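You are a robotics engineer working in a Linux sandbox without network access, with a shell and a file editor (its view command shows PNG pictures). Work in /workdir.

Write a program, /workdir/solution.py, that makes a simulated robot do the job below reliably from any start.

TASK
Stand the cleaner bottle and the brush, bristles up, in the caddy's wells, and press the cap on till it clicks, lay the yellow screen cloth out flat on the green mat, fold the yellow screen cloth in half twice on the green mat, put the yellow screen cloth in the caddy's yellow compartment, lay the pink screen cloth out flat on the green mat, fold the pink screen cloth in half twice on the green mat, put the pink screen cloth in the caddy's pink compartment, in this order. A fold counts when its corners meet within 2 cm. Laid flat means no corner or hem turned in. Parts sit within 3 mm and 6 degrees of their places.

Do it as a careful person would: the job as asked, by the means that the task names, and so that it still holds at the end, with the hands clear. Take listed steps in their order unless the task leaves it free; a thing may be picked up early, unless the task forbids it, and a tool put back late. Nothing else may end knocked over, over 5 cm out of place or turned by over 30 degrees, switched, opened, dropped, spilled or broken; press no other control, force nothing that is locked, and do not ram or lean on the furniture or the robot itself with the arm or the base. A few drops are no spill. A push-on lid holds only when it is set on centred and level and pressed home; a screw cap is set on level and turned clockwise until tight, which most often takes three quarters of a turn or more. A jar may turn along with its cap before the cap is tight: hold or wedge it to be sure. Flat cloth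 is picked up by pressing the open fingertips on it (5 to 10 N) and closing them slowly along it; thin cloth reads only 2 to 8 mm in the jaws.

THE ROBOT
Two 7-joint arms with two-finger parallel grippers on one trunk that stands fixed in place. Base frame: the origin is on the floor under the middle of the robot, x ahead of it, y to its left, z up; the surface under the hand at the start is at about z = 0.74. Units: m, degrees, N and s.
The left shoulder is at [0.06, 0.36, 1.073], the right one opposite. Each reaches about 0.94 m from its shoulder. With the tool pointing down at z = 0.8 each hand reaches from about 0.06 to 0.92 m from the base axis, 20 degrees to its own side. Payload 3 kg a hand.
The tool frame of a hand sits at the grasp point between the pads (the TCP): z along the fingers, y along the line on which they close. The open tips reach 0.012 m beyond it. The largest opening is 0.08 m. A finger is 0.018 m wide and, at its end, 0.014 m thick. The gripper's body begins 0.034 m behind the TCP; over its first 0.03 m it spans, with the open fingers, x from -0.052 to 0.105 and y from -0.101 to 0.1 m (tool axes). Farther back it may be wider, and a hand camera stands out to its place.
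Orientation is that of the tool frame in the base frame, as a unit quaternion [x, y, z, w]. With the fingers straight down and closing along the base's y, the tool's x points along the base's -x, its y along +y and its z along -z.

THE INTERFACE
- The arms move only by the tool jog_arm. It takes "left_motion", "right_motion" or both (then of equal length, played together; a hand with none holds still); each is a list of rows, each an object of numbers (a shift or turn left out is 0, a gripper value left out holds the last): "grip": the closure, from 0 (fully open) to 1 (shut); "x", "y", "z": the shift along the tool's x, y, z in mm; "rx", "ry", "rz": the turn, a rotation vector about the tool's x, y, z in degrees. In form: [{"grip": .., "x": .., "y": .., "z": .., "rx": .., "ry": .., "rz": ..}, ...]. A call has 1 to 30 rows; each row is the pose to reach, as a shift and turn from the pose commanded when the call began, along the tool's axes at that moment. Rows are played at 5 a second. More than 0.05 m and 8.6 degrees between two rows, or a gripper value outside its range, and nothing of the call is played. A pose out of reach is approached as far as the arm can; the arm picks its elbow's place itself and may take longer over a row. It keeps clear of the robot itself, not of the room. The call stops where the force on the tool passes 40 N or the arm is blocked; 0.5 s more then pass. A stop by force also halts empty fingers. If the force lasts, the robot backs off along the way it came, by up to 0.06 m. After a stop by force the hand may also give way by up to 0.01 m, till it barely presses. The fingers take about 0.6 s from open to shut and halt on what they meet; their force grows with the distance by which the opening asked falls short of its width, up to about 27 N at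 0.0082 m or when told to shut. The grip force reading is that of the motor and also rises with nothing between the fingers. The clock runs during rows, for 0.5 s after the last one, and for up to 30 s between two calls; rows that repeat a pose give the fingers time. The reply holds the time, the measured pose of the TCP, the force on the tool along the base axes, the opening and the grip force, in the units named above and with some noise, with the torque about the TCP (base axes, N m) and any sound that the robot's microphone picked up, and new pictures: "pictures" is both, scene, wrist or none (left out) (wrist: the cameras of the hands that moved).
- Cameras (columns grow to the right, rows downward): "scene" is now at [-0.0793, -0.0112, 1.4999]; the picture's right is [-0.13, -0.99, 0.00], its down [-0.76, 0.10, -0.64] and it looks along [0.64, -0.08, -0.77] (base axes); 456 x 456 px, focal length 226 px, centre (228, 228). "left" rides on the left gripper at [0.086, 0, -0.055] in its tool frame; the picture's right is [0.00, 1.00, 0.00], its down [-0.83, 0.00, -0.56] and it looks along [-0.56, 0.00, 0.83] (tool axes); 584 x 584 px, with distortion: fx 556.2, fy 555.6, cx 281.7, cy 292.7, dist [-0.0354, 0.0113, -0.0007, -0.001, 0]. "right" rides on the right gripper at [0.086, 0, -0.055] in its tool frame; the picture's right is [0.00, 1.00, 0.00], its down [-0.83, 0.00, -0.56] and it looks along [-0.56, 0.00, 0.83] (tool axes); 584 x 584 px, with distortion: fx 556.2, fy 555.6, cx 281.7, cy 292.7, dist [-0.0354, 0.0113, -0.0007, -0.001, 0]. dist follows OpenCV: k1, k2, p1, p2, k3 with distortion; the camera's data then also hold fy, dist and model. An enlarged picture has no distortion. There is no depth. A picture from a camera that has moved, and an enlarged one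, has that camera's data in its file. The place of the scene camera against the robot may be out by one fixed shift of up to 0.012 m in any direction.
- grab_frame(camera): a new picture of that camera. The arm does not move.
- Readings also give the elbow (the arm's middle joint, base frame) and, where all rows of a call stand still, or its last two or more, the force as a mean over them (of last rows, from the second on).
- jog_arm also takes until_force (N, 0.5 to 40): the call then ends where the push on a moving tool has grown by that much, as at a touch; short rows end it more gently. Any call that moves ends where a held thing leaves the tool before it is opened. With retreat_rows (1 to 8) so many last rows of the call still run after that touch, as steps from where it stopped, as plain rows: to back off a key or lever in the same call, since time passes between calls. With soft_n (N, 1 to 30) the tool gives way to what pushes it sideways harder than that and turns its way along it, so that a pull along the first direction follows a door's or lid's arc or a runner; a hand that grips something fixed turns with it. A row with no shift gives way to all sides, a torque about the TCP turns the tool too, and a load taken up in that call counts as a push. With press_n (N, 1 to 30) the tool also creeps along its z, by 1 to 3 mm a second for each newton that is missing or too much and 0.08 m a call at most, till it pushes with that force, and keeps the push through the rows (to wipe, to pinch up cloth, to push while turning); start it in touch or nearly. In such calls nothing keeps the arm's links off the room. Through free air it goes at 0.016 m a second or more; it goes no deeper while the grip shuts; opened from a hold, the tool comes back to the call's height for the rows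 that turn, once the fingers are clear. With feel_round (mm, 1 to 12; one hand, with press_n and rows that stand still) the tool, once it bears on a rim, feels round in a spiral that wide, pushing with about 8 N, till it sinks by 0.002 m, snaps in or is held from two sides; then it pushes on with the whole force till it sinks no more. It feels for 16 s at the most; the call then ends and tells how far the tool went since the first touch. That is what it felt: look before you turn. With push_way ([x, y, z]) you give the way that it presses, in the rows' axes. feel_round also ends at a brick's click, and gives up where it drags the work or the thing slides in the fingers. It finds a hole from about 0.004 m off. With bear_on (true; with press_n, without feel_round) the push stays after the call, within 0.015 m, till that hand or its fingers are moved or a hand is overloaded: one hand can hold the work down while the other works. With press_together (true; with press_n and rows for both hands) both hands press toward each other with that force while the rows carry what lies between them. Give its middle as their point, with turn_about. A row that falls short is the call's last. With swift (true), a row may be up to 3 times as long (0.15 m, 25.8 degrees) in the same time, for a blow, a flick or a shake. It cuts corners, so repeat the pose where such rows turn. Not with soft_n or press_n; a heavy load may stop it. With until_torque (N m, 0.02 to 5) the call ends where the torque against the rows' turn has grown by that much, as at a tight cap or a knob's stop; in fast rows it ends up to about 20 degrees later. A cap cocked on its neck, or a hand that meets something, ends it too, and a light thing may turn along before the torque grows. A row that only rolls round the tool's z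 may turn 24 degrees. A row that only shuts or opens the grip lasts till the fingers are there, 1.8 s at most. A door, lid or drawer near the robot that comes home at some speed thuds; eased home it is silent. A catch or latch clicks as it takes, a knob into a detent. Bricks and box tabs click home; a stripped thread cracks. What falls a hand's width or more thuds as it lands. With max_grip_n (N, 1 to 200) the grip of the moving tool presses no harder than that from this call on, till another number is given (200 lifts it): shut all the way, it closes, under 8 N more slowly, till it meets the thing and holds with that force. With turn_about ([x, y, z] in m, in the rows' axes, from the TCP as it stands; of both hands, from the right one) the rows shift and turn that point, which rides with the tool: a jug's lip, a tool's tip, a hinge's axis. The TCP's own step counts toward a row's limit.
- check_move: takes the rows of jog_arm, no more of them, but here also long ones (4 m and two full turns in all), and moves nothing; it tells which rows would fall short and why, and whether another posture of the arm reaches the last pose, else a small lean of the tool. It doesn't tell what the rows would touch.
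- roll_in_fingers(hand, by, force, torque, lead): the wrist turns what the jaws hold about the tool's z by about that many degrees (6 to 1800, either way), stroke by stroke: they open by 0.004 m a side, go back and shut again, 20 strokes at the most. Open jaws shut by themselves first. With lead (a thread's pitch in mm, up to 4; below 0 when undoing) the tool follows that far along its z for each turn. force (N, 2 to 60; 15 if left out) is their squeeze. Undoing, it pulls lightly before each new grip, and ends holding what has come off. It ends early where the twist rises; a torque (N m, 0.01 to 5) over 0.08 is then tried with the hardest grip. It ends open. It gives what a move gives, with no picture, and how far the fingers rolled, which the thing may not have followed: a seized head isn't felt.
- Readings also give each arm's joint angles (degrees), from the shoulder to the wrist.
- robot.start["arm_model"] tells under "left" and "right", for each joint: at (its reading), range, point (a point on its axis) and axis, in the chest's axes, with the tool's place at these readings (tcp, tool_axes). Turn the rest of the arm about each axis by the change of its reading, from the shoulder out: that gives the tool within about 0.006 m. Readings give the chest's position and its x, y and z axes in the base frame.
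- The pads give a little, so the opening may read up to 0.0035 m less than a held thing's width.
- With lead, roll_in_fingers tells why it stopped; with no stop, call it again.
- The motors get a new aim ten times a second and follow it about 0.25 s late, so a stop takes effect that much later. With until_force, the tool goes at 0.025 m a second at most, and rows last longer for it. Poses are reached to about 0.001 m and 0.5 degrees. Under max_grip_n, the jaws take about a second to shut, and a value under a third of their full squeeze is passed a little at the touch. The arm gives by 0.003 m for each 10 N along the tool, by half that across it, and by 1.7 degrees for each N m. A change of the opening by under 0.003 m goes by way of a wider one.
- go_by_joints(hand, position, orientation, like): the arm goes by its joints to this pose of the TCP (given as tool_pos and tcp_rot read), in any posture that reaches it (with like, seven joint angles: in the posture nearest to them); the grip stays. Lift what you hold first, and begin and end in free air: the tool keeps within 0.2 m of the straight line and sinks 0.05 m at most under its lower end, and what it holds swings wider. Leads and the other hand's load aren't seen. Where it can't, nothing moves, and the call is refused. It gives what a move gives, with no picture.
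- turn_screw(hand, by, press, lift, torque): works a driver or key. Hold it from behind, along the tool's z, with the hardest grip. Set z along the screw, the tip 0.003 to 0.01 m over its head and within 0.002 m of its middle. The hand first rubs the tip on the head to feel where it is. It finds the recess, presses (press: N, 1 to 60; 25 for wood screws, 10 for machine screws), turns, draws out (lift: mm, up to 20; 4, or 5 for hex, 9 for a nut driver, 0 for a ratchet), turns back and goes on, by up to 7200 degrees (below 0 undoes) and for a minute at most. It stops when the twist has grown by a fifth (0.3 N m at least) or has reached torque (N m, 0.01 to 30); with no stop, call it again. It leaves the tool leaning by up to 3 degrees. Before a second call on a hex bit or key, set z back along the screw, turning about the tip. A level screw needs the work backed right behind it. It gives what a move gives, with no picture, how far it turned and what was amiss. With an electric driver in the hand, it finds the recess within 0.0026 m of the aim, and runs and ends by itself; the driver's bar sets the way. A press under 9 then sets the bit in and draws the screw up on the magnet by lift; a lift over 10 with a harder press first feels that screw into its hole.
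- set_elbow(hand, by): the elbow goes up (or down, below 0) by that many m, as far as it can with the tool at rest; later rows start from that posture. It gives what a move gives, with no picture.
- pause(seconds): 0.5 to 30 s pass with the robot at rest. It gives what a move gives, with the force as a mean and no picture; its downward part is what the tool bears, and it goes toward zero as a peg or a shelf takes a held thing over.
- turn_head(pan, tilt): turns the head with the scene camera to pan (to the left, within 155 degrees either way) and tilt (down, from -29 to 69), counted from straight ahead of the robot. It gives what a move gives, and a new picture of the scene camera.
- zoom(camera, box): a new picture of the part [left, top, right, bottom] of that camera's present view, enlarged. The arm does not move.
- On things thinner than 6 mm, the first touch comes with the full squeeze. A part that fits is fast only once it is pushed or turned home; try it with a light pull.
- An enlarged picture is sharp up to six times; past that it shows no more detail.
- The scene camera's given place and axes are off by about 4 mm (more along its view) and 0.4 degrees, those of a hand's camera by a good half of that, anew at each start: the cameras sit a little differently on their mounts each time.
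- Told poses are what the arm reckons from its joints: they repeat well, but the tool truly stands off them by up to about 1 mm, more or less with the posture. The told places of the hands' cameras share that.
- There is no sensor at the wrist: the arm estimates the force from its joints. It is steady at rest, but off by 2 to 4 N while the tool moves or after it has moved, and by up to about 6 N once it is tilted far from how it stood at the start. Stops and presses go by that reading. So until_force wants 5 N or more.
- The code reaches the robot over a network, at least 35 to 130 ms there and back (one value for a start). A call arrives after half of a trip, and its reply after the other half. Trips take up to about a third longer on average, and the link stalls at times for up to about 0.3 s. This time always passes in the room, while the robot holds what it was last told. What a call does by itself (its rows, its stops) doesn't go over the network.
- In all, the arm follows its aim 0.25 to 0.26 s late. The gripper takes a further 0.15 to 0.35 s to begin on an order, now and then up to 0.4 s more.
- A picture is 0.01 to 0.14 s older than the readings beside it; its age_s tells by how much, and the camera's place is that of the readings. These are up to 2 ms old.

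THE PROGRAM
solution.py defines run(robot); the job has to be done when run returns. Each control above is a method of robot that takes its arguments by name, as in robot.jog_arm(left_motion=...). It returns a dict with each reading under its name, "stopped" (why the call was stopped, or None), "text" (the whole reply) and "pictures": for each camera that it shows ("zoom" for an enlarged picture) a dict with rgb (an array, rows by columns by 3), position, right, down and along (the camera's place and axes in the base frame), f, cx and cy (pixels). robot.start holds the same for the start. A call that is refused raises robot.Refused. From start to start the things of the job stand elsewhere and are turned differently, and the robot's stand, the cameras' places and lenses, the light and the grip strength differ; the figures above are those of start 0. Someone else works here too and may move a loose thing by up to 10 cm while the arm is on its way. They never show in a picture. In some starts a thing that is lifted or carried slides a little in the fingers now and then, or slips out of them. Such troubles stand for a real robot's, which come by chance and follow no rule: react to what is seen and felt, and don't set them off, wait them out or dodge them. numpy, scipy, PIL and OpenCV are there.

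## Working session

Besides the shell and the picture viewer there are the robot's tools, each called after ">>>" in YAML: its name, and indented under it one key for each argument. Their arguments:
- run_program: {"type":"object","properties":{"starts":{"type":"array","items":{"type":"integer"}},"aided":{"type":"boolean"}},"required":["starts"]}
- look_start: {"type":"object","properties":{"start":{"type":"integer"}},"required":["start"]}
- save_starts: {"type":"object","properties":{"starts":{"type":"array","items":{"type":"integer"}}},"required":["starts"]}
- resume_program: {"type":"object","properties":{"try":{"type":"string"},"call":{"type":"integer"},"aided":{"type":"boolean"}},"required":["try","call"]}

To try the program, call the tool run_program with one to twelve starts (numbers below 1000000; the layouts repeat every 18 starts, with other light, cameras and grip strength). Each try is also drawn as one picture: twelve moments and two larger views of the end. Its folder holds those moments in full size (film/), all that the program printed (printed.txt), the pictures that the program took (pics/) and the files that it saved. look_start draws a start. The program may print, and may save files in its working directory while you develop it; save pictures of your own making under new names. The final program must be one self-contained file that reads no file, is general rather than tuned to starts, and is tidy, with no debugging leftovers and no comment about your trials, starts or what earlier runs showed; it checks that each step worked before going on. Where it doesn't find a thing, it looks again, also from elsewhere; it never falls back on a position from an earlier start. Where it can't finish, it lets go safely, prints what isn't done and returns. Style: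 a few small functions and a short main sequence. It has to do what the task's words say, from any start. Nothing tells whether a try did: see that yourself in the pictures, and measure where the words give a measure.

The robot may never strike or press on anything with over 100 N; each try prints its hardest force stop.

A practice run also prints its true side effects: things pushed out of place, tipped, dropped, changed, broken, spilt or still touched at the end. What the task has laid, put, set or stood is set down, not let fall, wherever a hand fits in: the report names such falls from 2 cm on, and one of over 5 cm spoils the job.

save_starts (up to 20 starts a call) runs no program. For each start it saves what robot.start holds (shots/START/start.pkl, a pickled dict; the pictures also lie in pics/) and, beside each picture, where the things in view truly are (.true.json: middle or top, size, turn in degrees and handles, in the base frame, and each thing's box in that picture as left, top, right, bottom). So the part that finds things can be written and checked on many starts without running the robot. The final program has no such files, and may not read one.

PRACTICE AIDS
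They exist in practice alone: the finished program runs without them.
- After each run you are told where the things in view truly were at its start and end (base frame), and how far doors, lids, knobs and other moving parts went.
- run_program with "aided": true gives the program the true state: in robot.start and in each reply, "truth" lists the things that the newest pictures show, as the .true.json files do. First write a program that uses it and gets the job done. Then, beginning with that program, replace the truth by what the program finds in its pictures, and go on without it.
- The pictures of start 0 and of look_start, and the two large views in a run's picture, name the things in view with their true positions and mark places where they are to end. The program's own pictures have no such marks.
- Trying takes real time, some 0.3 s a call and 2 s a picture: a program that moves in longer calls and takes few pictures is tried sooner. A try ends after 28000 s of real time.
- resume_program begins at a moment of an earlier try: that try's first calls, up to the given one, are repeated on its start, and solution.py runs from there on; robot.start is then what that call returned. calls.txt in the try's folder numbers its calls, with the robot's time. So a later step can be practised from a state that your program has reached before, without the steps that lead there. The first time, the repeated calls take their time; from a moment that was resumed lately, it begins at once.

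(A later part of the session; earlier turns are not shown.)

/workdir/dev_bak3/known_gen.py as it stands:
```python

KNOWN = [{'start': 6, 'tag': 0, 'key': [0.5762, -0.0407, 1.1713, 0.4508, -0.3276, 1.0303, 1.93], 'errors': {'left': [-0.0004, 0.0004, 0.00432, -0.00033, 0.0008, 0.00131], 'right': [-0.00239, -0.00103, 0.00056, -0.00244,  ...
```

```bash
cd /workdir; cat dev/kit.py dev/logger.py dev/hooks.py dev/h1.py dev/g1.py dev/rep.py dev/mock.py
```

```text
# ---------------------------------------------------------------- bottle, brush and cap

HOVER = FLOOR + 0.155       # TCP height from which the fingers clear every part


def height_of(part):
    return part.sections[-1][2] / 1000


def parts_seen(bench, pic):
    """The parts that stand upright, by name."""
    found, behind = {}, []
    for part in (BOTTLE, BRUSH, CAP):
        shapes = [part, sunk(part)] if part.well else [part]
        seen = [sight(pic, shape, bench.caddy, behind) for shape in shapes]
        seen = [s for s, shape in zip(seen, shapes) if s and s.match > 0.6
                and (not part.well or (shape is not part) == (dist(s.foot, bench.well(part)) < 0.01))]
        if seen:
            found[part.name] = seen[0].foot
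            behind.append(painted(pic, part, seen[0].foot, UP))
    return found


def survey(bench, wanted):
    """Looks over the caddy, from one side after another until the wanted part is seen."""
    for yaw in (90, 45, 135):
        found = parts_seen(bench, bench.look_at_caddy(yaw))
        check(bench, 'survey', found)
        if wanted.name in found:
            return found
    raise Failed(f'the {wanted.name} is not to be seen standing')


def free_yaw(bench, part, place, found):
    """The hand's heading that keeps it clear of taller parts, and its fingers of the caddy's walls."""
    taller = [found[other.name][:2] - place[:2] for other in (BOTTLE, BRUSH) if other is not part and other.name in found
              and FLOOR + height_of(other) > place[2] + part.grip_height + 0.025]
    walls = [in_caddy(bench.caddy, rectangle(middle, 0.096, 0.094)).astype(np.float32) for middle in COMPARTMENTS.values()
             if place[2] + part.grip_height < RIM + 0.015]

    def clearance(yaw):
        ahead, across = towards(yaw), towards(yaw + 90)
        gaps = [max(way @ ahead - 0.052, -way @ ahead - 0.105, abs(way @ across) - 0.101) - 0.013 for way in taller]
        gaps += [abs(cv2.pointPolygonTest(wall, tuple(map(float, place[:2] + across * offset)), True)) - 0.012
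                 for wall in walls for offset in (-0.03, 0.03)]
        return min(gaps + [0.02]) - abs(yaw - 90) * 1e-5
    return max(range(0, 161, 10), key=clearance)


def grips(bench, part):
    return abs(bench.width('right') - part.grip_width) < 0.006


def take(bench, part, found):
    """Takes a standing part from above, after a last look from close by. True if it is in the fingers."""
    place = found[part.name]
    for _ in range(3):
        yaw = free_yaw(bench, part, place, found)
        bench.move({'right': [(*place[:2], HOVER, yaw, 0, 0)]}, opening=0.08, pictures='wrist')
        close = parts_seen(bench, balanced(bench.picture('right'), bench.caddy))
        check(bench, 'close', close)
        if part.name not in close:
            return False
        place, shift = close[part.name], dist(place, close[part.name])
        if shift < 0.015:
            break
    found[part.name] = place
    reply = bench.move({'right': [(*place[:2], HOVER - 0.005), (*place[:2], FLOOR + part.grip_height)]},
                       speed=0.1, opening=part.grip_width + 0.018)
    if not reply['stopped']:
        bench.move({'right': [()]}, opening=0, max_grip_n=200, pictures=P['kitpics'])
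    if grips(bench, part):
        return True
    let_go(bench, part)
    return False


def let_go(bench, part):
    bench.move({'right': [()]}, opening=part.grip_width + 0.018)
    bench.move({'right': [(KEEP, KEEP, max(HOVER, bench.pose('right')[2] + 0.04))]})


def carry(bench, part, goal, found):
    """Brings the held part's foot just over the goal, as low as the other parts allow. True if it is still held."""
    start = bench.pose('right')
    way = np.linspace(start[:2], goal[:2], 20)
    tops = [FLOOR + height_of(other) for other in (BOTTLE, BRUSH) if other is not part and other.name in found
            and np.linalg.norm(way - found[other.name][:2], axis=1).min() < 0.06]
    z = max(RIM, goal[2], *tops) + 0.014 + part.grip_height
    bench.move({'right': [(KEEP, KEEP, z), (*goal[:2], z, free_yaw(bench, part, np.r_[goal[:2], FLOOR if part.well else goal[2]], found))]},
               speed=0.12, smooth=2, pictures=P['kitpics'])
    check(bench, 'carried', {part.name: goal})
    return bench.width('right') > 0.008


def lower_into(bench, part, place, entry, force):
    """Lowers the held part's foot to place. If it bears on something at the height of entry, it feels its way in."""
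    bench.move({'right': [(*place[:2], place[2] + part.grip_height - 0.003)]}, speed=0.025, until_force=6)
    note(bench, 'lowered', round(bench.pose('right')[2] - part.grip_height - place[2], 4))
    if bench.pose('right')[2] - part.grip_height > entry - 0.004:
        bench.play({'right': [bench.pose('right')] * 5}, press_n=force, feel_round=5)
        note(bench, 'felt', round(bench.pose('right')[2] - part.grip_height - place[2], 4), bench.state['text'][-300:])


def stand_in_well(bench, part):
    for _ in range(5):
        found = survey(bench, part)
        well = np.r_[bench.well(part), FLOOR]
        if dist(found[part.name], well) < 0.005:
            return
        if take(bench, part, found):
            if carry(bench, part, np.r_[well[:2], RIM], found):
                lower_into(bench, part, well, RIM, 10)
            let_go(bench, part)
    raise Failed(f'the {part.name} does not go into its well')


def press_cap_on(bench):
    found = survey(bench, CAP)
    if take(bench, CAP, found):
        bottle = found['bottle']
        if carry(bench, CAP, bottle + UP * height_of(BOTTLE), found):
            seat = bottle + UP * 0.09
            lower_into(bench, CAP, seat, FLOOR + 0.102, 25)
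            bench.play({'right': [bench.pose('right')] * 8}, press_n=28, pictures='wrist')
            note(bench, 'pressed', round(bench.pose('right')[2] - CAP.grip_height - seat[2], 4), bench.state['text'][-300:])
        let_go(bench, CAP)
    check(bench, 'end', parts_seen(bench, bench.look_at_caddy(90)))

import json as _json, time as _time
class Logged:
    """Development wrapper: writes every call and reply to log.jsonl."""
    def __init__(self, robot):
        self._r = robot; self.start = robot.start; self.Refused = robot.Refused
        self._f = open('log.jsonl', 'w'); self._n = 0; self.last_truth = robot.start.get('truth')
    def note(self, *a):
        self._f.write(_json.dumps({'note': ' '.join(str(x) for x in a), 'n': self._n}) + '\n'); self._f.flush()
    def __getattr__(self, name):
        fn = getattr(self._r, name)
        def call(**kw):
            r = fn(**kw)
            self._n += 1
            if r.get('truth'): self.last_truth = r['truth']
            d = {k: v for k, v in r.items() if k not in ('pictures', 'truth', 'arm_model')}
            if r.get('truth'): d['truth'] = [t for t in r['truth'] if 'shirt' not in t['name']]
            a = {k: (v if not k.endswith('_motion') else [len(v), v[-1]]) for k, v in kw.items()}
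            self._f.write(_json.dumps({'n': self._n, 'call': name, 'args': a, 'reply': d, 'pics': list(r.get('pictures') or {})}, default=lambda o: np.asarray(o).tolist()) + '\n'); self._f.flush()
            return r
        return call

def layout(robot):
    L = {0: [0.689, -0.432], 1: [0.597, -0.235], 2: [0.675, -0.334], 3: [0.591, -0.241], 4: [0.638, -0.298], 5: [0.726, -0.244], 6: [0.636, -0.284], 7: [0.521, -0.233], 8: [0.7, -0.334], 9: [0.605, -0.295], 10: [0.677, -0.184], 11: [0.591, -0.297], 12: [0.635, -0.235], 13: [0.727, -0.235], 14: [0.576, -0.256], 15: [0.693, -0.237], 16: [0.58, -0.187], 17: [0.58, -0.352]}
    c = [a for a in robot.start['truth'] if a['name'] == 'cleaning caddy'][0]['centre'][:2]
    return min(L, key=lambda i: abs(L[i][0] - c[0]) + abs(L[i][1] - c[1]))

def truth(r, name):
    for a in (r.get('truth') or []) if isinstance(r, dict) else (r or []):
        if a['name'] == name: return a
def note(bench, *a):
    bench.robot.note(*a)
_S = {'n': 0}
def seen(bench, name, ring, found):
    plan = bench.plan
    im = np.ascontiguousarray(plan.rgb[..., ::-1])
    px = lambda p: tuple(int(v) for v in plan.pixels(np.asarray(p)[:2])[0])
    for q in ring[::2]: cv2.circle(im, px(q), 0, (255, 255, 255), -1)
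    t = truth(bench.robot.last_truth, name + ' screen cloth')
    if t:
        for k in t['own_corners']: cv2.circle(im, px(k), 6, (0, 0, 255), 2)
    for tip in found:
        if tip.corner > 0.2: cv2.putText(im, f'{tip.corner:.1f}', px(tip.at), 0, 0.7, (255, 255, 255), 2)
    Q = quad(ring)
    _S.update(im=im, px=px, name=name, c=(ring.min(0) + ring.max(0)) / 2, txt=f"{t['lies_open'] if t else ''} a{area(ring) / SIZE ** 2:.2f} m{misfit(ring, Q) * 1000:.0f}")
    bench.robot.note('seen', _S['n'], name, _S['txt'], t and t['own_corners'], side_lengths(Q).round(3).tolist(), round(bench.state['time']))
    np.save(f'ring{_S["n"]}.npy', ring)
def show(bench, spots, text):
    if 'im' not in _S: return
    im, px = _S.pop('im'), _S['px']
    for h, s in spots.items():
        d = towards(s.across) * 0.028
        cv2.line(im, px(s.at - d), px(s.at + d), (255, 0, 0) if h == 'left' else (255, 255, 0), 4)
    u, v = np.clip(px(_S['c']), 240, im.shape[0] - 240)
    im = np.ascontiguousarray(im[v - 240:v + 240, u - 240:u + 240][::-1, ::-1]) if False else np.ascontiguousarray(im[v - 240:v + 240, u - 240:u + 240])
    cv2.putText(im, _S['txt'] + ' ' + text, (5, 470), 0, 0.9, (255, 255, 255), 2)
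    cv2.imwrite(f'o{_S["n"]}.jpg', im)
    bench.robot.note('act', _S['n'], text)
    _S['n'] += 1
MATS = {0:(.657,-.225),1:(.557,-.075),2:(.657,-.175),3:(.607,-.075),4:(.607,-.125),5:(.707,-.075),6:(.657,-.125),7:(.507,-.075),8:(.657,-.175),9:(.607,-.125),10:(.607,-.025),11:(.607,-.125),12:(.657,-.025),13:(.707,-.075),14:(.557,-.075),15:(.657,-.075),16:(.607,-.025),17:(.557,-.175)}
def resumed(robot):
    """Bench for a resumed try; KNOWN is generated by dev/known.py."""
    robot = Logged(robot); bench = Bench(robot)
    p = np.r_[robot.start['left_tool_pos'], robot.start['right_tool_pos'], robot.start['time'] * 0.01]
    k = min(KNOWN, key=lambda k: np.abs(np.array(k['key']) - p).sum())
    mx, my = MATS[k['start'] % 18]
    bench.mat = (mx - 0.25, mx + 0.25, my + 0.585); bench.caddy = np.array([*k['caddy'][:2], k['caddy'][2] + 90])
    bench.errors = {h: np.array(e) for h, e in k['errors'].items()}
    note(bench, 'errors', k['errors']); note(bench, 'caddy', k['caddy'])
    return robot, bench, k['start'], k['tag']

NAMES = {'bottle': 'screen cleaner bottle', 'brush': 'dusting brush', 'cap': 'bottle cap'}
def check(bench, tag, found):
    o = []
    for k, foot in found.items():
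        t = truth(bench.robot.last_truth, NAMES[k])
        o.append(f"{k} {((foot[:2] - t['centre'][:2]) * 1000).round(1).tolist()} z{t['foot_top_z'][0]} t{t['tilt']}" if t else f'{k} {foot.round(3).tolist()}')
    c = truth(bench.robot.last_truth, 'cleaning caddy')
    if c and tag == 'survey': o.append(f"caddy {((bench.caddy - (*c['centre'][:2], c['yaw'] + 90)) * (1000, 1000, 1)).round(1).tolist()}")
    note(bench, tag, ' '.join(o))

def final(bench, name):
    bench.look_at_caddy()
    t = truth(bench.robot.last_truth, name + ' screen cloth'); K = np.array(t['own_corners'])
    print('end', sorted(round(1000 * np.linalg.norm(K[i] - K[j])) for i, j in combinations(range(4), 2)), K.tolist(), t['centre'], t['lies_open'])

def run(robot):
    robot, bench, start, tag = resumed(robot)
    P['pics'] = P['slidepics'] = 'wrist'
    Q = report(bench, 'yellow', 'flat', (0.53, 0.08), 0.52)
    lines = [middle_line(Q, side, 0.016) for side in (0, 1)]
    spots = min(lines, key=lambda s: abs(pair_angle(s['left'].at, s['right'].at)))
    mid, spine = fold(bench, spots, 0.06, 0.0009, -45, [towards(-45), towards(135)])
    if mid is None: return
    Q = report(bench, 'yellow', 'fold1', mid)
    if side_lengths(Q).min() > 0.165: return
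    for _ in range(2):
        spots = middle_line(Q, int(np.argmax(side_lengths(Q)[:2])), 0.016)
        angle = pair_angle(spots['left'].at, spots['right'].at)
        mid, _ = fold(bench, spots, 0.08, 0.0031, angle, [towards(angle)], min(SIDE, key=lambda h: spots[h].at @ spine))
        Q = report(bench, 'yellow', 'fold2', Q.mean(0) if mid is None else mid)
        if mid is not None: break
    else: return
    stow(bench, 'yellow', Q, towards(angle))
    final(bench, 'yellow')

def run(robot):
    robot = Logged(robot)
    bench = Bench(robot)
    try:
        bench.find_bearings()
        note(bench, 'mat', bench.mat.round(3).tolist())
        stand_in_well(bench, BOTTLE)
        stand_in_well(bench, BRUSH)
        press_cap_on(bench)
    except Failed as e:
        print('not done:', e)

def report(bench, name, tag, guess, height=0.45):
    ring = bench.find_cloth(name, guess, height)
    seen(bench, name, ring, []); show(bench, {}, tag)
    t = truth(bench.robot.last_truth, name + ' screen cloth'); K = np.array(t['own_corners'])
    D = sorted(round(1000 * np.linalg.norm(K[i] - K[j])) for i, j in combinations(range(4), 2))
    Q = quad(ring)
    print(tag, D, 'z', (K[:, 2] * 1000 - 740).round().tolist(), 'sides', (side_lengths(Q) * 1000).round().tolist(), 'misfit', round(misfit(ring, Q) * 1000), 'open', t['lies_open'], 't', bench.state['time'])
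    return Q

"""Kinematic stand-in used only to catch crashes before a real try."""
import sys, os, pickle, numpy as np, cv2, random
from scipy.spatial.transform import Rotation as Rot
os.makedirs('/tmp/mock', exist_ok=True); os.chdir('/tmp/mock')
S = {}; exec(compile(open('/workdir/solution.py').read(), 'solution.py', 'exec'), S)
class Refused(Exception): pass
class Robot:
    Refused = Refused
    def __init__(s, n, seed):
        s.start = pickle.load(open(f'/workdir/shots/{n}/start.pkl', 'rb')); s.rng = np.random.default_rng(seed)
        import json, glob
        s.start['truth'] = json.load(open(glob.glob(f'/workdir/shots/{n}/**/*scene.true.json', recursive=True)[0]))
        if isinstance(s.start['truth'], dict): s.start['truth'] = [v for v in s.start['truth'].values() if isinstance(v, list)][0]
        s.st = {k: v for k, v in s.start.items() if k != 'pictures'}; s.calls = 0
        s.mx, s.my = [t for t in s.start['truth'] if t['name'] == 'green mat'][0]['top'][:2]
    def pic(s, h):
        R = Rot.from_quat(s.st[h + '_tcp_rot']); p = dict(s.start['pictures'][h])
        p.update(position=np.array(s.st[h + '_tool_pos']) + R.apply([.086, 0, -.055]), right=R.apply([0, 1, 0]), down=R.apply([-.829, 0, -.559]), along=R.apply([-.559, 0, .829]))
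        im = np.zeros((584, 584, 3), np.uint8); im[:] = (60, 120, 90)
        for col, c in (((200, 170, 50), (s.mx - .08, s.my + .2)), ((220, 110, 150), (s.mx + .15, s.my + .45))):
            q = np.array([[-1, -1], [1, -1], [1, 1], [-1, 1]]) * .148; k = s.rng.integers(4)
            if col[0] == 220: q = q * .5
            if k == 1: q = np.array([q[0], q[1], q[2], q[2] * .6 + q[3] * .4])
            if k == 2: q = q * s.rng.uniform(.3, 1, (4, 2))
            if k == 3: q = q[:3]
            a = s.rng.normal() * .4; q = q @ np.array([[np.cos(a), np.sin(a)], [-np.sin(a), np.cos(a)]]) + c
            cv2.fillPoly(im, [S['project'](p, np.c_[q, np.full(len(q), .74)]).astype(np.int32)], col)
        c = [t for t in s.start['truth'] if t['name'] == 'cleaning caddy'][0]; cad = np.array([*c['centre'][:2], c['yaw'] + 90])
        px = lambda q: S['project'](p, np.c_[S['in_caddy'](cad, q), np.full(len(q), .744)]).astype(np.int32)
        cv2.fillPoly(im, [px(S['rectangle']((0, 0), .195, .128))], (130, 130, 130))
        for n, col in (('yellow', (230, 210, 60)), ('pink', (240, 150, 190))):
            cv2.fillPoly(im, [px(S['printed_frame'](n, .005)), px(S['printed_frame'](n, -.005))], col)
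        if not hasattr(s, 'parts'): s.parts = {k: S['in_caddy'](cad, q) for k, q in (('BOTTLE', (-.05, 0)), ('BRUSH', (.05, .06)), ('CAP', (-.145, .065)))}
        for k, col in (('CAP', (30, 50, 110)), ('BRUSH', (140, 105, 65)), ('BOTTLE', (50, 130, 210))):
            m = S['painted'](p, S[k], np.r_[s.parts[k], .744], S['UP']); im[m == 2] = col; im[m == 1] = (200, 200, 200)
        p['rgb'] = im
        return p
    def jog_arm(s, pictures=None, **kw):
        s.calls += 1; moved = []
        assert len({len(kw[k]) for k in kw if k.endswith('_motion')}) == 1
        for h in ('left', 'right'):
            rows = kw.get(h + '_motion')
            if rows is None: continue
            assert 1 <= len(rows) <= 30; moved.append(h)
            p0, R0 = np.array(s.st[h + '_tool_pos']), Rot.from_quat(s.st[h + '_tcp_rot']); lp, lr = np.zeros(3), Rot.identity()
            for r in rows:
                p, q = np.array([r.get(k, 0) for k in 'xyz']) / 1000, Rot.from_rotvec([r.get('r' + k, 0) for k in 'xyz'], degrees=True)
                assert np.isfinite(p).all() and np.linalg.norm(p - lp) <= .05 and np.degrees((lr.inv() * q).magnitude()) <= 8.6, (p - lp, np.degrees((lr.inv() * q).magnitude()))
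                lp, lr = p, q
                if 'grip' in r: s.st[h + '_width'] = max(.08 * (1 - r['grip']), .0026 if s.rng.random() < .93 else 0)
            s.st[h + '_tool_pos'], s.st[h + '_tcp_rot'] = p0 + R0.apply(lp), (R0 * lr).as_quat()
        if hasattr(s, 'parts') and 'right' in moved:
            tcp = s.st['right_tool_pos']; g = kw['right_motion'][-1].get('grip')
            if g is not None: s.held = next((k for k, q in s.parts.items() if g > .95 and np.linalg.norm(q - tcp[:2]) < .005), None)
            if getattr(s, 'held', None): s.parts[s.held] = tcp[:2].copy(); s.st['right_width'] = S[s.held].grip_width
        s.st['time'] += .2 * len(rows or kw[moved[0] + '_motion']) + .6
        return {**s.st, 'truth': s.start['truth'], 'stopped': None, 'text': '', 'pictures': {h: s.pic(h) for h in moved} if pictures else {}}
for n in map(int, sys.argv[1:]):
    S['_S'].clear(); S['_S']['n'] = 0
    r = Robot(n, n); S['run'](r); print(n, 'calls', r.calls, 'time', round(r.st['time']))
```

```bash
cd /workdir; cat dev/cam.py dev/things.py
```

```text
# ---------------------------------------------------------------- pictures

def axes(pic):
    return np.array([pic['right'], pic['down'], pic['along']])


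def lens(pic):
    matrix = np.array([[pic['f'], 0, pic['cx'] - 0.5], [0, pic.get('fy') or pic['f'], pic['cy'] - 0.5], [0, 0, 1]])
    return matrix, np.array(pic['dist'] if pic.get('dist') is not None else [0] * 5, float)


def project(pic, points):
    """Pixels of points of the base frame; those far outside the view are put just outside it."""
    local = (np.reshape(points, (-1, 3)) - pic['position']) @ axes(pic).T
    local = np.clip(local / np.maximum(local[:, 2:], 1e-3), -1.5, 1.5)
    return cv2.projectPoints(local, np.zeros(3), np.zeros(3), *lens(pic))[0][:, 0]


def on_plane(pic, pixels, z):
    flat = cv2.undistortPoints(np.reshape(pixels, (-1, 1, 2)).astype(float), *lens(pic))[:, 0]
    rays = np.c_[flat, np.ones(len(flat))] @ axes(pic)
    return (pic['position'] + rays * (z - pic['position'][2]) / rays[:, 2:])[:, :2]


class Plan:
    """A picture redrawn as seen from straight above, true to scale at height z; rows run along x, columns along y."""

    def __init__(self, pic, centre, half, z=TABLE, step=0.001):
        self.origin, self.step = np.asarray(centre[:2]) - half, step
        size = int(2 * half / step)
        coarse = np.arange(0, size + 8, 8) * step
        grid = np.stack(np.meshgrid(coarse + self.origin[0], coarse + self.origin[1], z, indexing='ij'), axis=-1)
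        pixels = project(pic, grid).reshape(len(coarse), len(coarse), 2).astype(np.float32)
        pixels = cv2.warpAffine(pixels, np.eye(2, 3) * 8, (size, size))
        self.rgb = cv2.remap(pic['rgb'], pixels, None, cv2.INTER_LINEAR)

    def points(self, pixels):
        return np.reshape(pixels, (-1, 2))[:, ::-1] * self.step + self.origin

    def pixels(self, points):
        return np.round((np.reshape(points, (-1, 2)) - self.origin) / self.step)[:, ::-1].astype(np.int32)

    def outlines(self, mask):
        """The outlines of a mask, the largest first."""
        found = cv2.findContours(mask, cv2.RETR_EXTERNAL, cv2.CHAIN_APPROX_NONE)[0]
        return [self.points(c) for c in sorted(found, key=cv2.contourArea, reverse=True)]


def colour(rgb, name):
    r, g, b = cv2.split(cv2.GaussianBlur(rgb.astype(np.float32), (0, 0), 0.9) + 1)
    rg, rb, bg = (r - g) / (r + g), (r - b) / (r + b), (b - g) / (b + g)
    mask = {'yellow': (rg > -0.06) & (rg < 0.2) & (rb > 0.16) & (bg < -0.11) & (r > 25),
            'pink': (rg > 0.09) & (bg > -0.04) & (r > 25),
            'wood': (rg > 0.08) & (rg < 0.22) & (bg < -0.08) & (bg > -0.3) & (r > 25) & (r < 165),
            'green': (rg < -0.1) & (bg < -0.02),
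            'blue': (rb < -0.15) & (bg > 0.07)}[name]
    return mask.astype(np.uint8)


def mat_marks(plan):
    """The mat's ruling with the shading taken out, and where the bare mat is."""
    grey = np.log(plan.rgb.astype(np.float32) @ [0.5, 0.3, 0.2] + 8)
    marks = cv2.GaussianBlur(grey, (0, 0), 1.3) - cv2.GaussianBlur(grey, (0, 0), 5)
    bare = cv2.erode(colour(cv2.medianBlur(plan.rgb, 7), 'green'), np.ones((41, 41), np.uint8))
    return np.clip(100 + marks * 1000, 0, 255).astype(np.uint8), bare


def mount_effect(pic, points):
    """How points seen on the table shift with a shift and a turn of the camera along its own axes."""
    rays = np.c_[points, np.full(len(points), TABLE)] - pic['position']
    moves = np.concatenate([np.tile(axes(pic), (len(rays), 1, 1)), np.cross(axes(pic), rays[:, None])], axis=1)
    return (moves - rays[:, None] * moves[..., 2:] / rays[:, None, 2:])[..., :2].transpose(0, 2, 1)


def mount_errors(views, centre):
    """The errors of the hand cameras' mounts that make all views (hand, picture) of the mat agree."""
    plans = [Plan(pic, centre, 0.25) for _, pic in views]
    marks = [mat_marks(plan) for plan in plans]
    effects, misses = [np.zeros((0, 12))], [np.zeros(0)]
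    for i, j in combinations(range(len(views)), 2):
        first = cv2.goodFeaturesToTrack(marks[i][0], 40, 0.1, 30, mask=marks[i][1] & marks[j][1], blockSize=9)
        if first is None:
            continue
        second = cv2.calcOpticalFlowPyrLK(marks[i][0], marks[j][0], first, None, winSize=(25, 25), maxLevel=1)[0]
        a, b = plans[i].points(first), plans[j].points(second)
        effect = np.zeros((len(a), 2, 2, 6))
        effect[:, :, int(views[i][0] == 'right')] += mount_effect(views[i][1], a)
        effect[:, :, int(views[j][0] == 'right')] -= mount_effect(views[j][1], b)
        effects.append(effect.reshape(-1, 12))
        misses.append((b - a).ravel())
    spread = np.tile(np.repeat([0.002, 0.004], 3), 2)
    effect, miss = np.vstack(effects) * spread, np.concatenate(misses)
    errors = np.zeros(12)
    for scale in (0.004, 0.002, 0.001, 0.0007):
        weight = 1 / (1 + ((effect @ errors - miss) / scale) ** 2) / 0.002 ** 2
        errors = np.linalg.solve(effect.T * weight @ effect + np.eye(12), effect.T * weight @ miss)
    return dict(zip(SIDE, (errors * spread).reshape(2, 6)))


def corrected(pic, error):
    turned = Rot.from_rotvec(error[3:] @ axes(pic)).apply(axes(pic))
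    return {**pic, 'position': pic['position'] + error[:3] @ axes(pic), **dict(zip(('right', 'down', 'along'), turned))}


# ---------------------------------------------------------------- finding the mat, the caddy and its parts

FLOOR, RIM = TABLE + 0.004, TABLE + 0.036       # of the caddy
COMPARTMENTS = {'yellow': (-0.097, 0.0275), 'pink': (0.097, 0.0275)}        # in the caddy's own axes

# sections: heights and radii in mm from the bottom up, and whether the section shows the colour
Part = namedtuple('Part', 'name colour sections grip_height grip_width well')
BOTTLE = Part('bottle', 'blue', [(1, 18, 28, 18, 1), (28, 18, 66, 18, 0), (66, 18, 80, 18, 1), (80, 18, 91, 12, 1),
                                 (91, 10, 102, 10, 0), (102, 6.5, 118, 6.5, 0)], 0.1045, 0.02, (-0.08, -0.097))
BRUSH = Part('brush', 'wood', [(1, 14, 52, 14, 1), (52, 14, 65, 14, 0), (65, 12, 93, 15, 0)], 0.064, 0.028, (0.03, -0.097))
CAP = Part('cap', 'blue', [(0, 13.2, 32.5, 13.2, 1)], 0.022, 0.0265, None)

Sighting = namedtuple('Sighting', 'foot axis match')
UP = np.array([0.0, 0.0, 1.0])


def mat_bounds(pic, centre, half):
    """Near, far and left edge of as much of the mat as a picture shows."""
    plan = Plan(pic, centre, half, step=half / 300)
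    mask = cv2.morphologyEx(colour(plan.rgb, 'green'), cv2.MORPH_CLOSE, np.ones((5, 5), np.uint8))
    points = plan.points(np.argwhere(cv2.morphologyEx(mask, cv2.MORPH_OPEN, np.ones((5, 5), np.uint8)))[:, ::-1])
    if len(points) * plan.step ** 2 < 0.05:
        return None
    return np.array([*np.percentile(points[:, 0], [0.5, 99.5]), np.percentile(points[:, 1], 99.7)])


def in_caddy(caddy, points):
    """Base frame places of points given in the axes of a caddy at (x, y, angle)."""
    return caddy[:2] + np.asarray(points) @ np.array([towards(caddy[2]), towards(caddy[2] + 90)])


def rectangle(middle, half_x, half_y):
    return np.asarray(middle) + np.array([(-1, -1), (1, -1), (1, 1), (-1, 1)]) * (half_x, half_y)


def printed_frame(name, margin=0.0):
    corners = rectangle(COMPARTMENTS[name], 0.0815 + margin, 0.079 + margin)
    return np.linspace(corners, np.roll(corners, -1, axis=0), 30, endpoint=False).reshape(-1, 2)


def caddy_pose(pic, centre, half):
    """The caddy's (x, y, angle) by the coloured frames on its floor, and how well they match, from 0 to 1."""
    plan = Plan(pic, centre, half, FLOOR, half / 250)
    masks = {name: colour(plan.rgb, name).astype(np.float32) for name in COMPARTMENTS}

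    def match(poses, blurred):
        total = 0
        for name, mask in blurred.items():
            for margin, weight in ((0, 0.5), (0.013, -0.5)):
                cells = (poses[:, None, :2] + in_caddy(np.r_[0, 0, poses[0, 2]], printed_frame(name, margin)) - plan.origin) / plan.step
                total = total + weight * map_coordinates(mask, cells.transpose(2, 0, 1), order=1).mean(axis=1)
        return total

    def blur(width):
        return {name: cv2.GaussianBlur(mask, (0, 0), width / plan.step) for name, mask in masks.items()}

    coarse, fine = blur(0.005), blur(0.003)
    grid = np.stack(np.meshgrid(*[np.arange(0.1 - half, half - 0.1, 0.012)] * 2), axis=-1).reshape(-1, 2) + centre[:2]
    grid = grid[match_seeds(plan, masks, grid)]
    if not len(grid):
        return None, 0.0
    poses = [np.c_[grid, np.full(len(grid), angle)] for angle in range(-40, 41, 4)]
    start = np.vstack(poses)[np.argmax(np.concatenate([match(batch, coarse) for batch in poses]))]
    best = descend(lambda pose: -match(pose[None], fine)[0], start, [0.004, 0.004, 1.5])
    return best, float(match(best[None], masks)[0])


def match_seeds(plan, masks, grid):
    """Which places have both colours close by."""
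    u, v = plan.pixels(grid).T
    return np.all([cv2.distanceTransform((mask == 0).astype(np.uint8), cv2.DIST_L2, 3)[v, u] * plan.step < 0.05
                   for mask in masks.values()], axis=0)


def descend(cost, start, steps):
    simplex = np.vstack([np.zeros(len(steps)), np.eye(len(steps))])
    found = minimize(lambda x: cost(start + x * steps), simplex[0], method='Nelder-Mead',
                     options={'initial_simplex': simplex, 'xatol': 0.02, 'fatol': 1, 'maxfev': 150})
    return start + found.x * steps


def balanced(pic, caddy):
    """The picture with its colours scaled so that the caddy is a middle grey."""
    points = in_caddy(caddy, list(product(np.linspace(-0.19, 0.19, 30), np.linspace(-0.12, 0.12, 20))))
    pixels = project(pic, np.c_[points, np.full(len(points), FLOOR)]).astype(int)
    u, v = pixels[np.all((pixels >= 0) & (pixels < len(pic['rgb'])), axis=1)].T
    grey = np.median(pic['rgb'][v, u] if len(u) > 20 else pic['rgb'].reshape(-1, 3), axis=0)
    return {**pic, 'rgb': pic['rgb'] * (110 / (grey + 1))}


def sunk(part):
    """What shows of a part that stands in its well."""
    depth = (RIM - FLOOR) * 1000
    return part._replace(sections=[(max(low, depth), *rest) for low, *rest in part.sections if rest[1] > depth])


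def painted(pic, part, foot, axis):
    """The part as the camera would see it: 2 where it has its colour, 1 elsewhere on it."""
    side = unit(np.cross(axis, [0.3, 0.5, 0.1]))
    angles = np.linspace(0, 2 * np.pi, 20, endpoint=False)[:, None]
    circle = np.cos(angles) * side + np.sin(angles) * np.cross(axis, side)
    rings = np.array([section[:4] for section in part.sections]).reshape(-1, 2, 1, 1) / 1000
    pixels = project(pic, foot + rings[:, 0] * axis + rings[:, 1] * circle).reshape(len(part.sections), -1, 2)
    image = np.zeros(pic['rgb'].shape[:2], np.uint8)
    for section, points in zip(part.sections, pixels):
        cv2.fillConvexPoly(image, cv2.convexHull(np.round(points * 16).astype(np.int32)), 1 + section[4], shift=4)
    return image


def agreement(mask, image):
    """From 0 to 1: how well the coloured pixels on and around a painted part agree with it."""
    x, y, width, height = cv2.boundingRect(image)
    window = np.s_[max(y - 8, 0):y + height + 8, max(x - 8, 0):x + width + 8]
    mask, image = mask[window] > 0, image[window]
    around = (cv2.dilate(image, np.ones((13, 13), np.uint8)) > 0) & (image == 0)
    return np.sum(mask & (image == 2)) / (np.sum(image == 2) + np.sum(mask & around) + 50)


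def sight(pic, part, near, behind=(), base=FLOOR):
    """Where a part stands in a picture. behind: painted things of the same colour, to be left out."""
    mask = cv2.morphologyEx(colour(pic['rgb'], part.colour), cv2.MORPH_OPEN, np.ones((3, 3), np.uint8))
    for image in behind:
        mask[cv2.dilate(image, np.ones((9, 9), np.uint8)) > 0] = 0
    stats, middles = cv2.connectedComponentsWithStats(mask)[2:]
    blobs = [middles[i] for i in 1 + np.argsort(-stats[1:, cv2.CC_STAT_AREA])[:30]]
    blobs = [blob for blob in blobs if dist(on_plane(pic, blob, base)[0], near) < 0.4][:4]
    heights = [(low + high) / 2000 for low, _, high, _, coloured in part.sections if coloured]
    seeds = [on_plane(pic, blob, base + height)[0] for blob in blobs for height in heights]

    def cost(place):
        return -agreement(mask, painted(pic, part, np.r_[place, base], UP))
    found = [descend(cost, seed, [0.004, 0.004]) for seed in sorted(seeds, key=cost)[:2]]
    return max((Sighting(np.r_[place, base], UP, -cost(place)) for place in found), key=lambda s: s.match, default=None)
```

```bash
cd /workdir; ls runs | tail -12; cat dev/corners.py dev/known.py; cat dev/known_gen.py | cut -c1-600; cat runs/032_start3/printed.txt; python3 dev/corners.py runs/032_start3 0 60; cat runs/032_start3/calls.txt | cut -c1-110 | tail -45
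```

```text
025_start25
025_start26
025_start28
025_start31
025_start33
026_start3
027_start3
028_start3
029_start3
030_start3
031_start3
032_start3
import json,sys,numpy as np
for l in open(sys.argv[1]+'/log.jsonl'):
    e=json.loads(l)
    if 'reply' in e and int(sys.argv[2])<=e['n']<=int(sys.argv[3]):
        for t in e['reply'].get('truth',[]):
            if t['name']==(sys.argv[4] if len(sys.argv)>4 else 'yellow')+' screen cloth':
                print(e['n'],(np.array(t['own_corners'])*1000-(0,0,740)).round().astype(int).tolist(),t['lies_open'],'L',np.round(np.array(e['reply']['left_tool_pos'])*1000).tolist(),'R',np.round(np.array(e['reply']['right_tool_pos'])*1000).tolist())
"""known.py run:start:call[:tag] ... -> dev/known_gen.py"""
import sys, json, re
out = []
for i, a in enumerate(sys.argv[1:]):
    run, s, call = a.split(':')[:3]
    L = [json.loads(l) for l in open(f'/workdir/runs/{run}_start{s}/log.jsonl')]
    total = len([l for l in open(f'/workdir/runs/{run}_start{s}/calls.txt') if re.match(r'\s*\d', l)])
    R = [d for d in L if 'reply' in d]
    n = total if call == 'end' else int(call)
    r = R[n - (total - len(R)) - 1]['reply']
    errors = eval([d['note'] for d in L if d.get('note', '').startswith('errors')][0][7:])
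    cad = [d['note'] for d in L if d.get('note', '').startswith('caddy')]
    if cad: caddy = eval(cad[0][6:])
    else:
        t = [t for d in R for t in d['reply'].get('truth', []) if t['name'] == 'cleaning caddy'][0]; caddy = t['centre'][:2] + [t['yaw']]
    out.append(dict(start=int(s), tag=i, key=r['left_tool_pos'] + r['right_tool_pos'] + [r['time'] * 0.01], errors=errors, caddy=caddy))
    print(f'runs/{run}_start{s}', n, r['time'])
open('/workdir/dev/known_gen.py', 'w').write('\nKNOWN = ' + repr(out) + '\n')

KNOWN = [{'start': 3, 'tag': 0, 'key': [0.527, 0.0102, 1.1689, 0.4504, -0.2726, 1.0301, 1.173], 'errors': {'left': [0.00114, -0.00069, 0.00375, -0.00418, -0.00355, 0.00323], 'right': [0.00334, -0.00495, 0.00205, -0.00455, -0.00458, -0.00069]}, 'caddy': [0.591, -0.241, -90.0]}]
flat [290, 292, 292, 294, 409, 416] z [1.0, 1.0, 1.0, 1.0] sides [291.0, 292.0, 298.0, 291.0] misfit 6 open 0.99 t 118.5
fold1 [4, 7, 296, 296, 298, 298] z [1.0, 1.0, 2.0, 1.0] sides [148.0, 299.0, 146.0, 299.0] misfit 6 open 0.51 t 144.0
fold2 [3, 6, 9, 15, 17, 19] z [2.0, 2.0, 1.0, 1.0] sides [151.0, 152.0, 152.0, 150.0] misfit 4 open 0.27 t 171.1
end [4, 13, 15, 44, 47, 48] [[0.43, -0.129, 0.757], [0.427, -0.131, 0.759], [0.469, -0.138, 0.781], [0.437, -0.138, 0.751]] [0.476, -0.202, 0.761] 0.23
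1 [[671, -70, 1], [379, -74, 1], [382, 220, 1], [672, 222, 1]] 0.99 L [530.0, 18.0, 1169.0] R [451.0, -273.0, 1030.0]
2 [[671, -70, 1], [379, -74, 1], [382, 220, 1], [672, 222, 1]] 0.99 L [526.0, 205.0, 823.0] R [522.0, -58.0, 823.0]
3 [[671, -70, 1], [379, -74, 1], [382, 220, 1], [672, 222, 1]] 0.99 L [526.0, 206.0, 761.0] R [522.0, -57.0, 762.0]
4 [[653, -71, 1], [400, -72, 1], [408, 224, 1], [653, 224, 1]] 0.85 L [527.0, 205.0, 754.0] R [523.0, -55.0, 755.0]
5 [[651, -73, 1], [397, -70, 1], [406, 226, 1], [654, 223, 1]] 0.86 L [527.0, 205.0, 764.0] R [523.0, -55.0, 764.0]
6 [[360, 98, 22], [359, 100, 24], [563, 315, 24], [574, 299, 26]] 0.1 L [554.0, 297.0, 905.0] R [369.0, 112.0, 906.0]
7 [[418, 40, 1], [414, 42, 1], [624, 253, 2], [629, 248, 1]] 0.5 L [703.0, 148.0, 759.0] R [517.0, -38.0, 760.0]
8 [[418, 40, 1], [414, 42, 1], [624, 253, 2], [629, 248, 1]] 0.51 L [703.0, 148.0, 760.0] R [517.0, -38.0, 759.0]
9 [[418, 40, 1], [414, 42, 1], [624, 253, 2], [629, 248, 1]] 0.51 L [702.0, 148.0, 832.0] R [518.0, -37.0, 832.0]
10 [[418, 40, 1], [414, 42, 1], [624, 253, 2], [629, 248, 1]] 0.51 L [578.0, 28.0, 1099.0] R [449.0, -273.0, 1030.0]
11 [[418, 40, 1], [414, 42, 1], [624, 253, 2], [629, 248, 1]] 0.51 L [527.0, 137.0, 822.0] R [612.0, 58.0, 823.0]
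12 [[418, 40, 1], [415, 42, 1], [624, 253, 2], [629, 248, 1]] 0.52 L [527.0, 137.0, 760.0] R [612.0, 58.0, 762.0]
13 [[441, 62, 1], [439, 63, 2], [602, 231, 1], [607, 228, 1]] 0.42 L [530.0, 136.0, 756.0] R [612.0, 60.0, 756.0]
14 [[443, 66, 1], [440, 67, 2], [596, 226, 2], [599, 222, 1]] 0.39 L [529.0, 136.0, 766.0] R [610.0, 59.0, 764.0]
15 [[353, -27, 39], [351, -21, 49], [373, -10, 41], [371, -19, 38]] 0.07 L [370.0, -27.0, 906.0] R [452.0, -105.0, 905.0]
16 [[429, 51, 2], [428, 54, 3], [435, 67, 1], [434, 48, 1]] 0.22 L [516.0, 124.0, 763.0] R [599.0, 46.0, 760.0]
17 [[429, 51, 2], [428, 54, 2], [435, 67, 1], [434, 48, 1]] 0.27 L [516.0, 123.0, 765.0] R [599.0, 46.0, 760.0]
18 [[429, 51, 2], [428, 54, 2], [435, 67, 1], [434, 48, 1]] 0.27 L [515.0, 127.0, 826.0] R [600.0, 46.0, 831.0]
19 [[429, 51, 2], [428, 54, 2], [435, 67, 1], [434, 48, 1]] 0.27 L [524.0, -4.0, 1094.0] R [449.0, -273.0, 1029.0]
20 [[429, 51, 2], [428, 54, 2], [435, 67, 1], [434, 48, 1]] 0.27 L [450.0, 277.0, 1029.0] R [580.0, 109.0, 766.0]
21 [[428, 57, 2], [427, 60, 3], [435, 73, 1], [433, 54, 1]] 0.25 L [450.0, 277.0, 1030.0] R [568.0, 91.0, 756.0]
22 [[422, 55, 2], [422, 58, 3], [430, 71, 1], [427, 51, 1]] 0.25 L [450.0, 277.0, 1030.0] R [566.0, 90.0, 762.0]
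23 [[448, 68, 46], [447, 69, 48], [469, 99, 55], [471, 82, 42]] 0.08 L [450.0, 277.0, 1030.0] R [500.0, 24.0, 930.0]
24 [[425, -137, 46], [416, -140, 48], [451, -134, 54], [441, -147, 41]] 0.08 L [450.0, 277.0, 1030.0] R [424.0, -208.0, 930.0]
25 [[452, -124, 26], [449, -127, 26], [484, -139, 31], [458, -135, 15]] 0.2 L [450.0, 277.0, 1030.0] R [539.0, -208.0, 766.0]
26 [[432, -129, 16], [429, -131, 18], [470, -138, 42], [438, -138, 11]] 0.23 L [450.0, 277.0, 1030.0] R [539.0, -209.0, 765.0]
27 [[430, -129, 17], [427, -131, 19], [469, -138, 41], [437, -138, 11]] 0.23 L [450.0, 277.0, 1030.0] R [539.0, -209.0, 919.0]
28 [[430, -129, 17], [427, -131, 19], [469, -138, 41], [437, -138, 11]] 0.23 L [450.0, 277.0, 1030.0] R [590.0, -363.0, 1111.0]
31 77.0 s jog_arm
32 78.4 s jog_arm
33 81.1 s jog_arm
34 82.8 s jog_arm
35 85.9 s jog_arm
36 86.9 s jog_arm
37 90.2 s jog_arm
38 91.9 s jog_arm
39 95.5 s jog_arm
40 96.7 s jog_arm
41 99.6 s jog_arm
42 101.0 s jog_arm
43 105.0 s jog_arm
44 106.3 s jog_arm
45 113.7 s jog_arm
46 114.6 s jog_arm
47 117.3 s jog_arm
48 118.5 s jog_arm
49 121.7 s jog_arm
50 123.4 s jog_arm
51 127.2 s jog_arm
52 129.2 s jog_arm
53 134.0 s jog_arm
54 138.3 s jog_arm
55 140.5 s jog_arm
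56 141.5 s jog_arm
57 144.0 s jog_arm
58 146.7 s jog_arm
59 147.6 s jog_arm
60 153.2 s jog_arm
61 155.6 s jog_arm
62 160.3 s jog_arm
63 164.5 s jog_arm
64 167.4 s jog_arm
65 168.4 s jog_arm
66 171.1 s jog_arm
67 174.3 s jog_arm
68 178.4 s jog_arm
69 180.4 s jog_arm
70 183.7 s jog_arm
71 187.5 s jog_arm
72 191.7 s jog_arm
73 193.5 s jog_arm
74 195.2 s jog_arm
75 197.4 s jog_arm
```

```bash
cd /workdir; cat dev/notes.py; python3 dev/notes.py 025 'survey|close|carried|lowered|felt|pressed|end' 20 26 19 | cut -c1-260
```

```text
import sys, json, re
run, pat = sys.argv[1], sys.argv[2]
for s in sys.argv[3:]:
    out = []
    for l in open(f'/workdir/runs/{run}_start{s}/log.jsonl'):
        d = json.loads(l)
        if 'note' in d and re.match(pat, d['note']): out.append(f"[{d['n']}]" + d['note'])
        if 'reply' in d and d['reply'].get('stopped') and re.match(pat, 'stop'): out.append(f"[{d['n']}]stop " + str(d['reply']['stopped'])[:50])
    print(s, ' | '.join(out))
20 [5]survey bottle [-0.5, 2.3] z0.744 t0 brush [0.3, 1.6] z0.744 t0 caddy [0.3, -0.1, 0.1] | [6]close bottle [0.2, 4.6] z0.744 t0 brush [1.5, 4.0] z0.744 t0 cap [-0.1, 2.6] z0.744 t0 | [9]carried bottle [-0.4, 5.4] z0.788 t1 | [10]lowered 0.0318 | [11]felt 0.
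right joints allow a turn about the tool's z of: [250.0, -150.0]
the right tool went since the first touch: [0.0034, -0.0046, -0.0005]
chest position: [-0.0001, 0.0002, 1.0732]
chest axes: [[1.0, 0.0, 0.0001], [0.0, 1.0, -0.0002], [-0.0001, 0.0002, 1.0]]
head pan, tilt: [-3.4, 39.3] | [14]survey bottle [1.3, -59.0] z0.744 t90 brush [0.8, 1.0] z0.744 t0 cap [37.4, -7.8] z0.744 t0 caddy [-0.5, -1.1, -0.3] | [15]close bottle [-13.1, -60.6] z0.744 t90 | [20]survey bottle [1.5, -59.2] z0.744 t90 brush [0.9, 1.7] z0
26 [5]survey bottle [1.5, 1.1] z0.744 t0 brush [3.2, 0.6] z0.744 t0 cap [3.9, -2.1] z0.744 t0 caddy [3.9, -1.5, 0.2] | [6]close bottle [-1.5, 1.6] z0.744 t0 brush [0.5, 0.1] z0.744 t0 cap [-0.3, -0.7] z0.744 t0 | [9]carried bottle [-1.0, 1.7] z0.789 t1 | [10]l
right joints allow a turn about the tool's z of: [250.0, -150.0]
the right tool went since the first touch: [0.0035, -0.0046, -0.0005]
chest position: [-0.0003, 0.0003, 1.0731]
chest axes: [[1.0, 0.0, 0.0001], [0.0, 1.0, -0.0002], [-0.0001, 0.0002, 1.0]]
head pan, tilt: [-2.6, 52.5] | [14]survey brush [0.3, -2.0] z0.744 t0 cap [1.1, -3.1] z0.744 t0 caddy [0.7, -3.5, 0.1] | [15]survey brush [0.7, -0.7] z0.744 t0 cap [0.2, -1.9] z0.744 t0 caddy [1.0, -2.5, 0.0] | [16]survey bottle [16.5, -13.3] z0.743 t90 brush 
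19 [5]survey bottle [-0.5, 0.3] z0.744 t0 brush [-0.8, 0.1] z0.744 t0 cap [-0.2, -1.5] z0.744 t0 caddy [-0.4, -1.0, 0.3] | [6]close bottle [-2.2, 1.2] z0.744 t0 brush [-2.0, 0.4] z0.744 t0 cap [-1.2, -0.8] z0.744 t0 | [9]carried bottle [-0.6, 0.5] z0.789 t1 | 
right joints allow a turn about the tool's z of: [300.0, -100.0]
the right tool went since the first touch: [0.0025, 0.0053, 0.0]
chest position: [-0.0002, 0.0001, 1.0729]
chest axes: [[1.0, 0.0, 0.0002], [0.0, 1.0, -0.0001], [-0.0002, 0.0001, 1.0]]
head pan, tilt: [-5.8, 51.4] | [23]survey bottle [-1.7, -0.6] z0.744 t0 cap [-1.2, -2.3] z0.744 t0 caddy [-1.7, -2.3, 0.1] | [24]survey bottle [-0.4, 0.5] z0.744 t0 brush [-1.8, 0.0] z0.744 t0 cap [-1.9, -0.2] z0.744 t0 caddy [-2.1, -1.1, 0.1] | [25]survey bot
chest position: [-0.0, -0.0, 1.0729]
chest axes: [[1.0, 0.0, 0.0], [0.0, 1.0, 0.0], [0.0, 0.0, 1.0]]
head pan, tilt: [-5.8, 51.4]
heard: snap
stopped in row 5 (right hand): it sank and bears again, or is held from two sides; the commanded pose is now the measured one | [32]pressed 0.0014 es: [-17.4, 11.5, 19.4, 142.0, -8.7, 27.5, -80.9]
right_elbow: [0.2011, -0.3749, 1.367]
right joints allow a turn about the tool's z of: [210.0, -160.0]
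chest position: [-0.0006, 0.0002, 1.073]
chest axes: [[1.0, 0.0, 0.0006], [0.0, 1.0, -0.0003], [-0.0006, 0.0003, 1.0]]
head pan, tilt: [-5.8, 51.4] | [35]end bottle [-2.4, 0.4] z0.744 t0 brush [-1.8, -0.8] z0.744 t0
```

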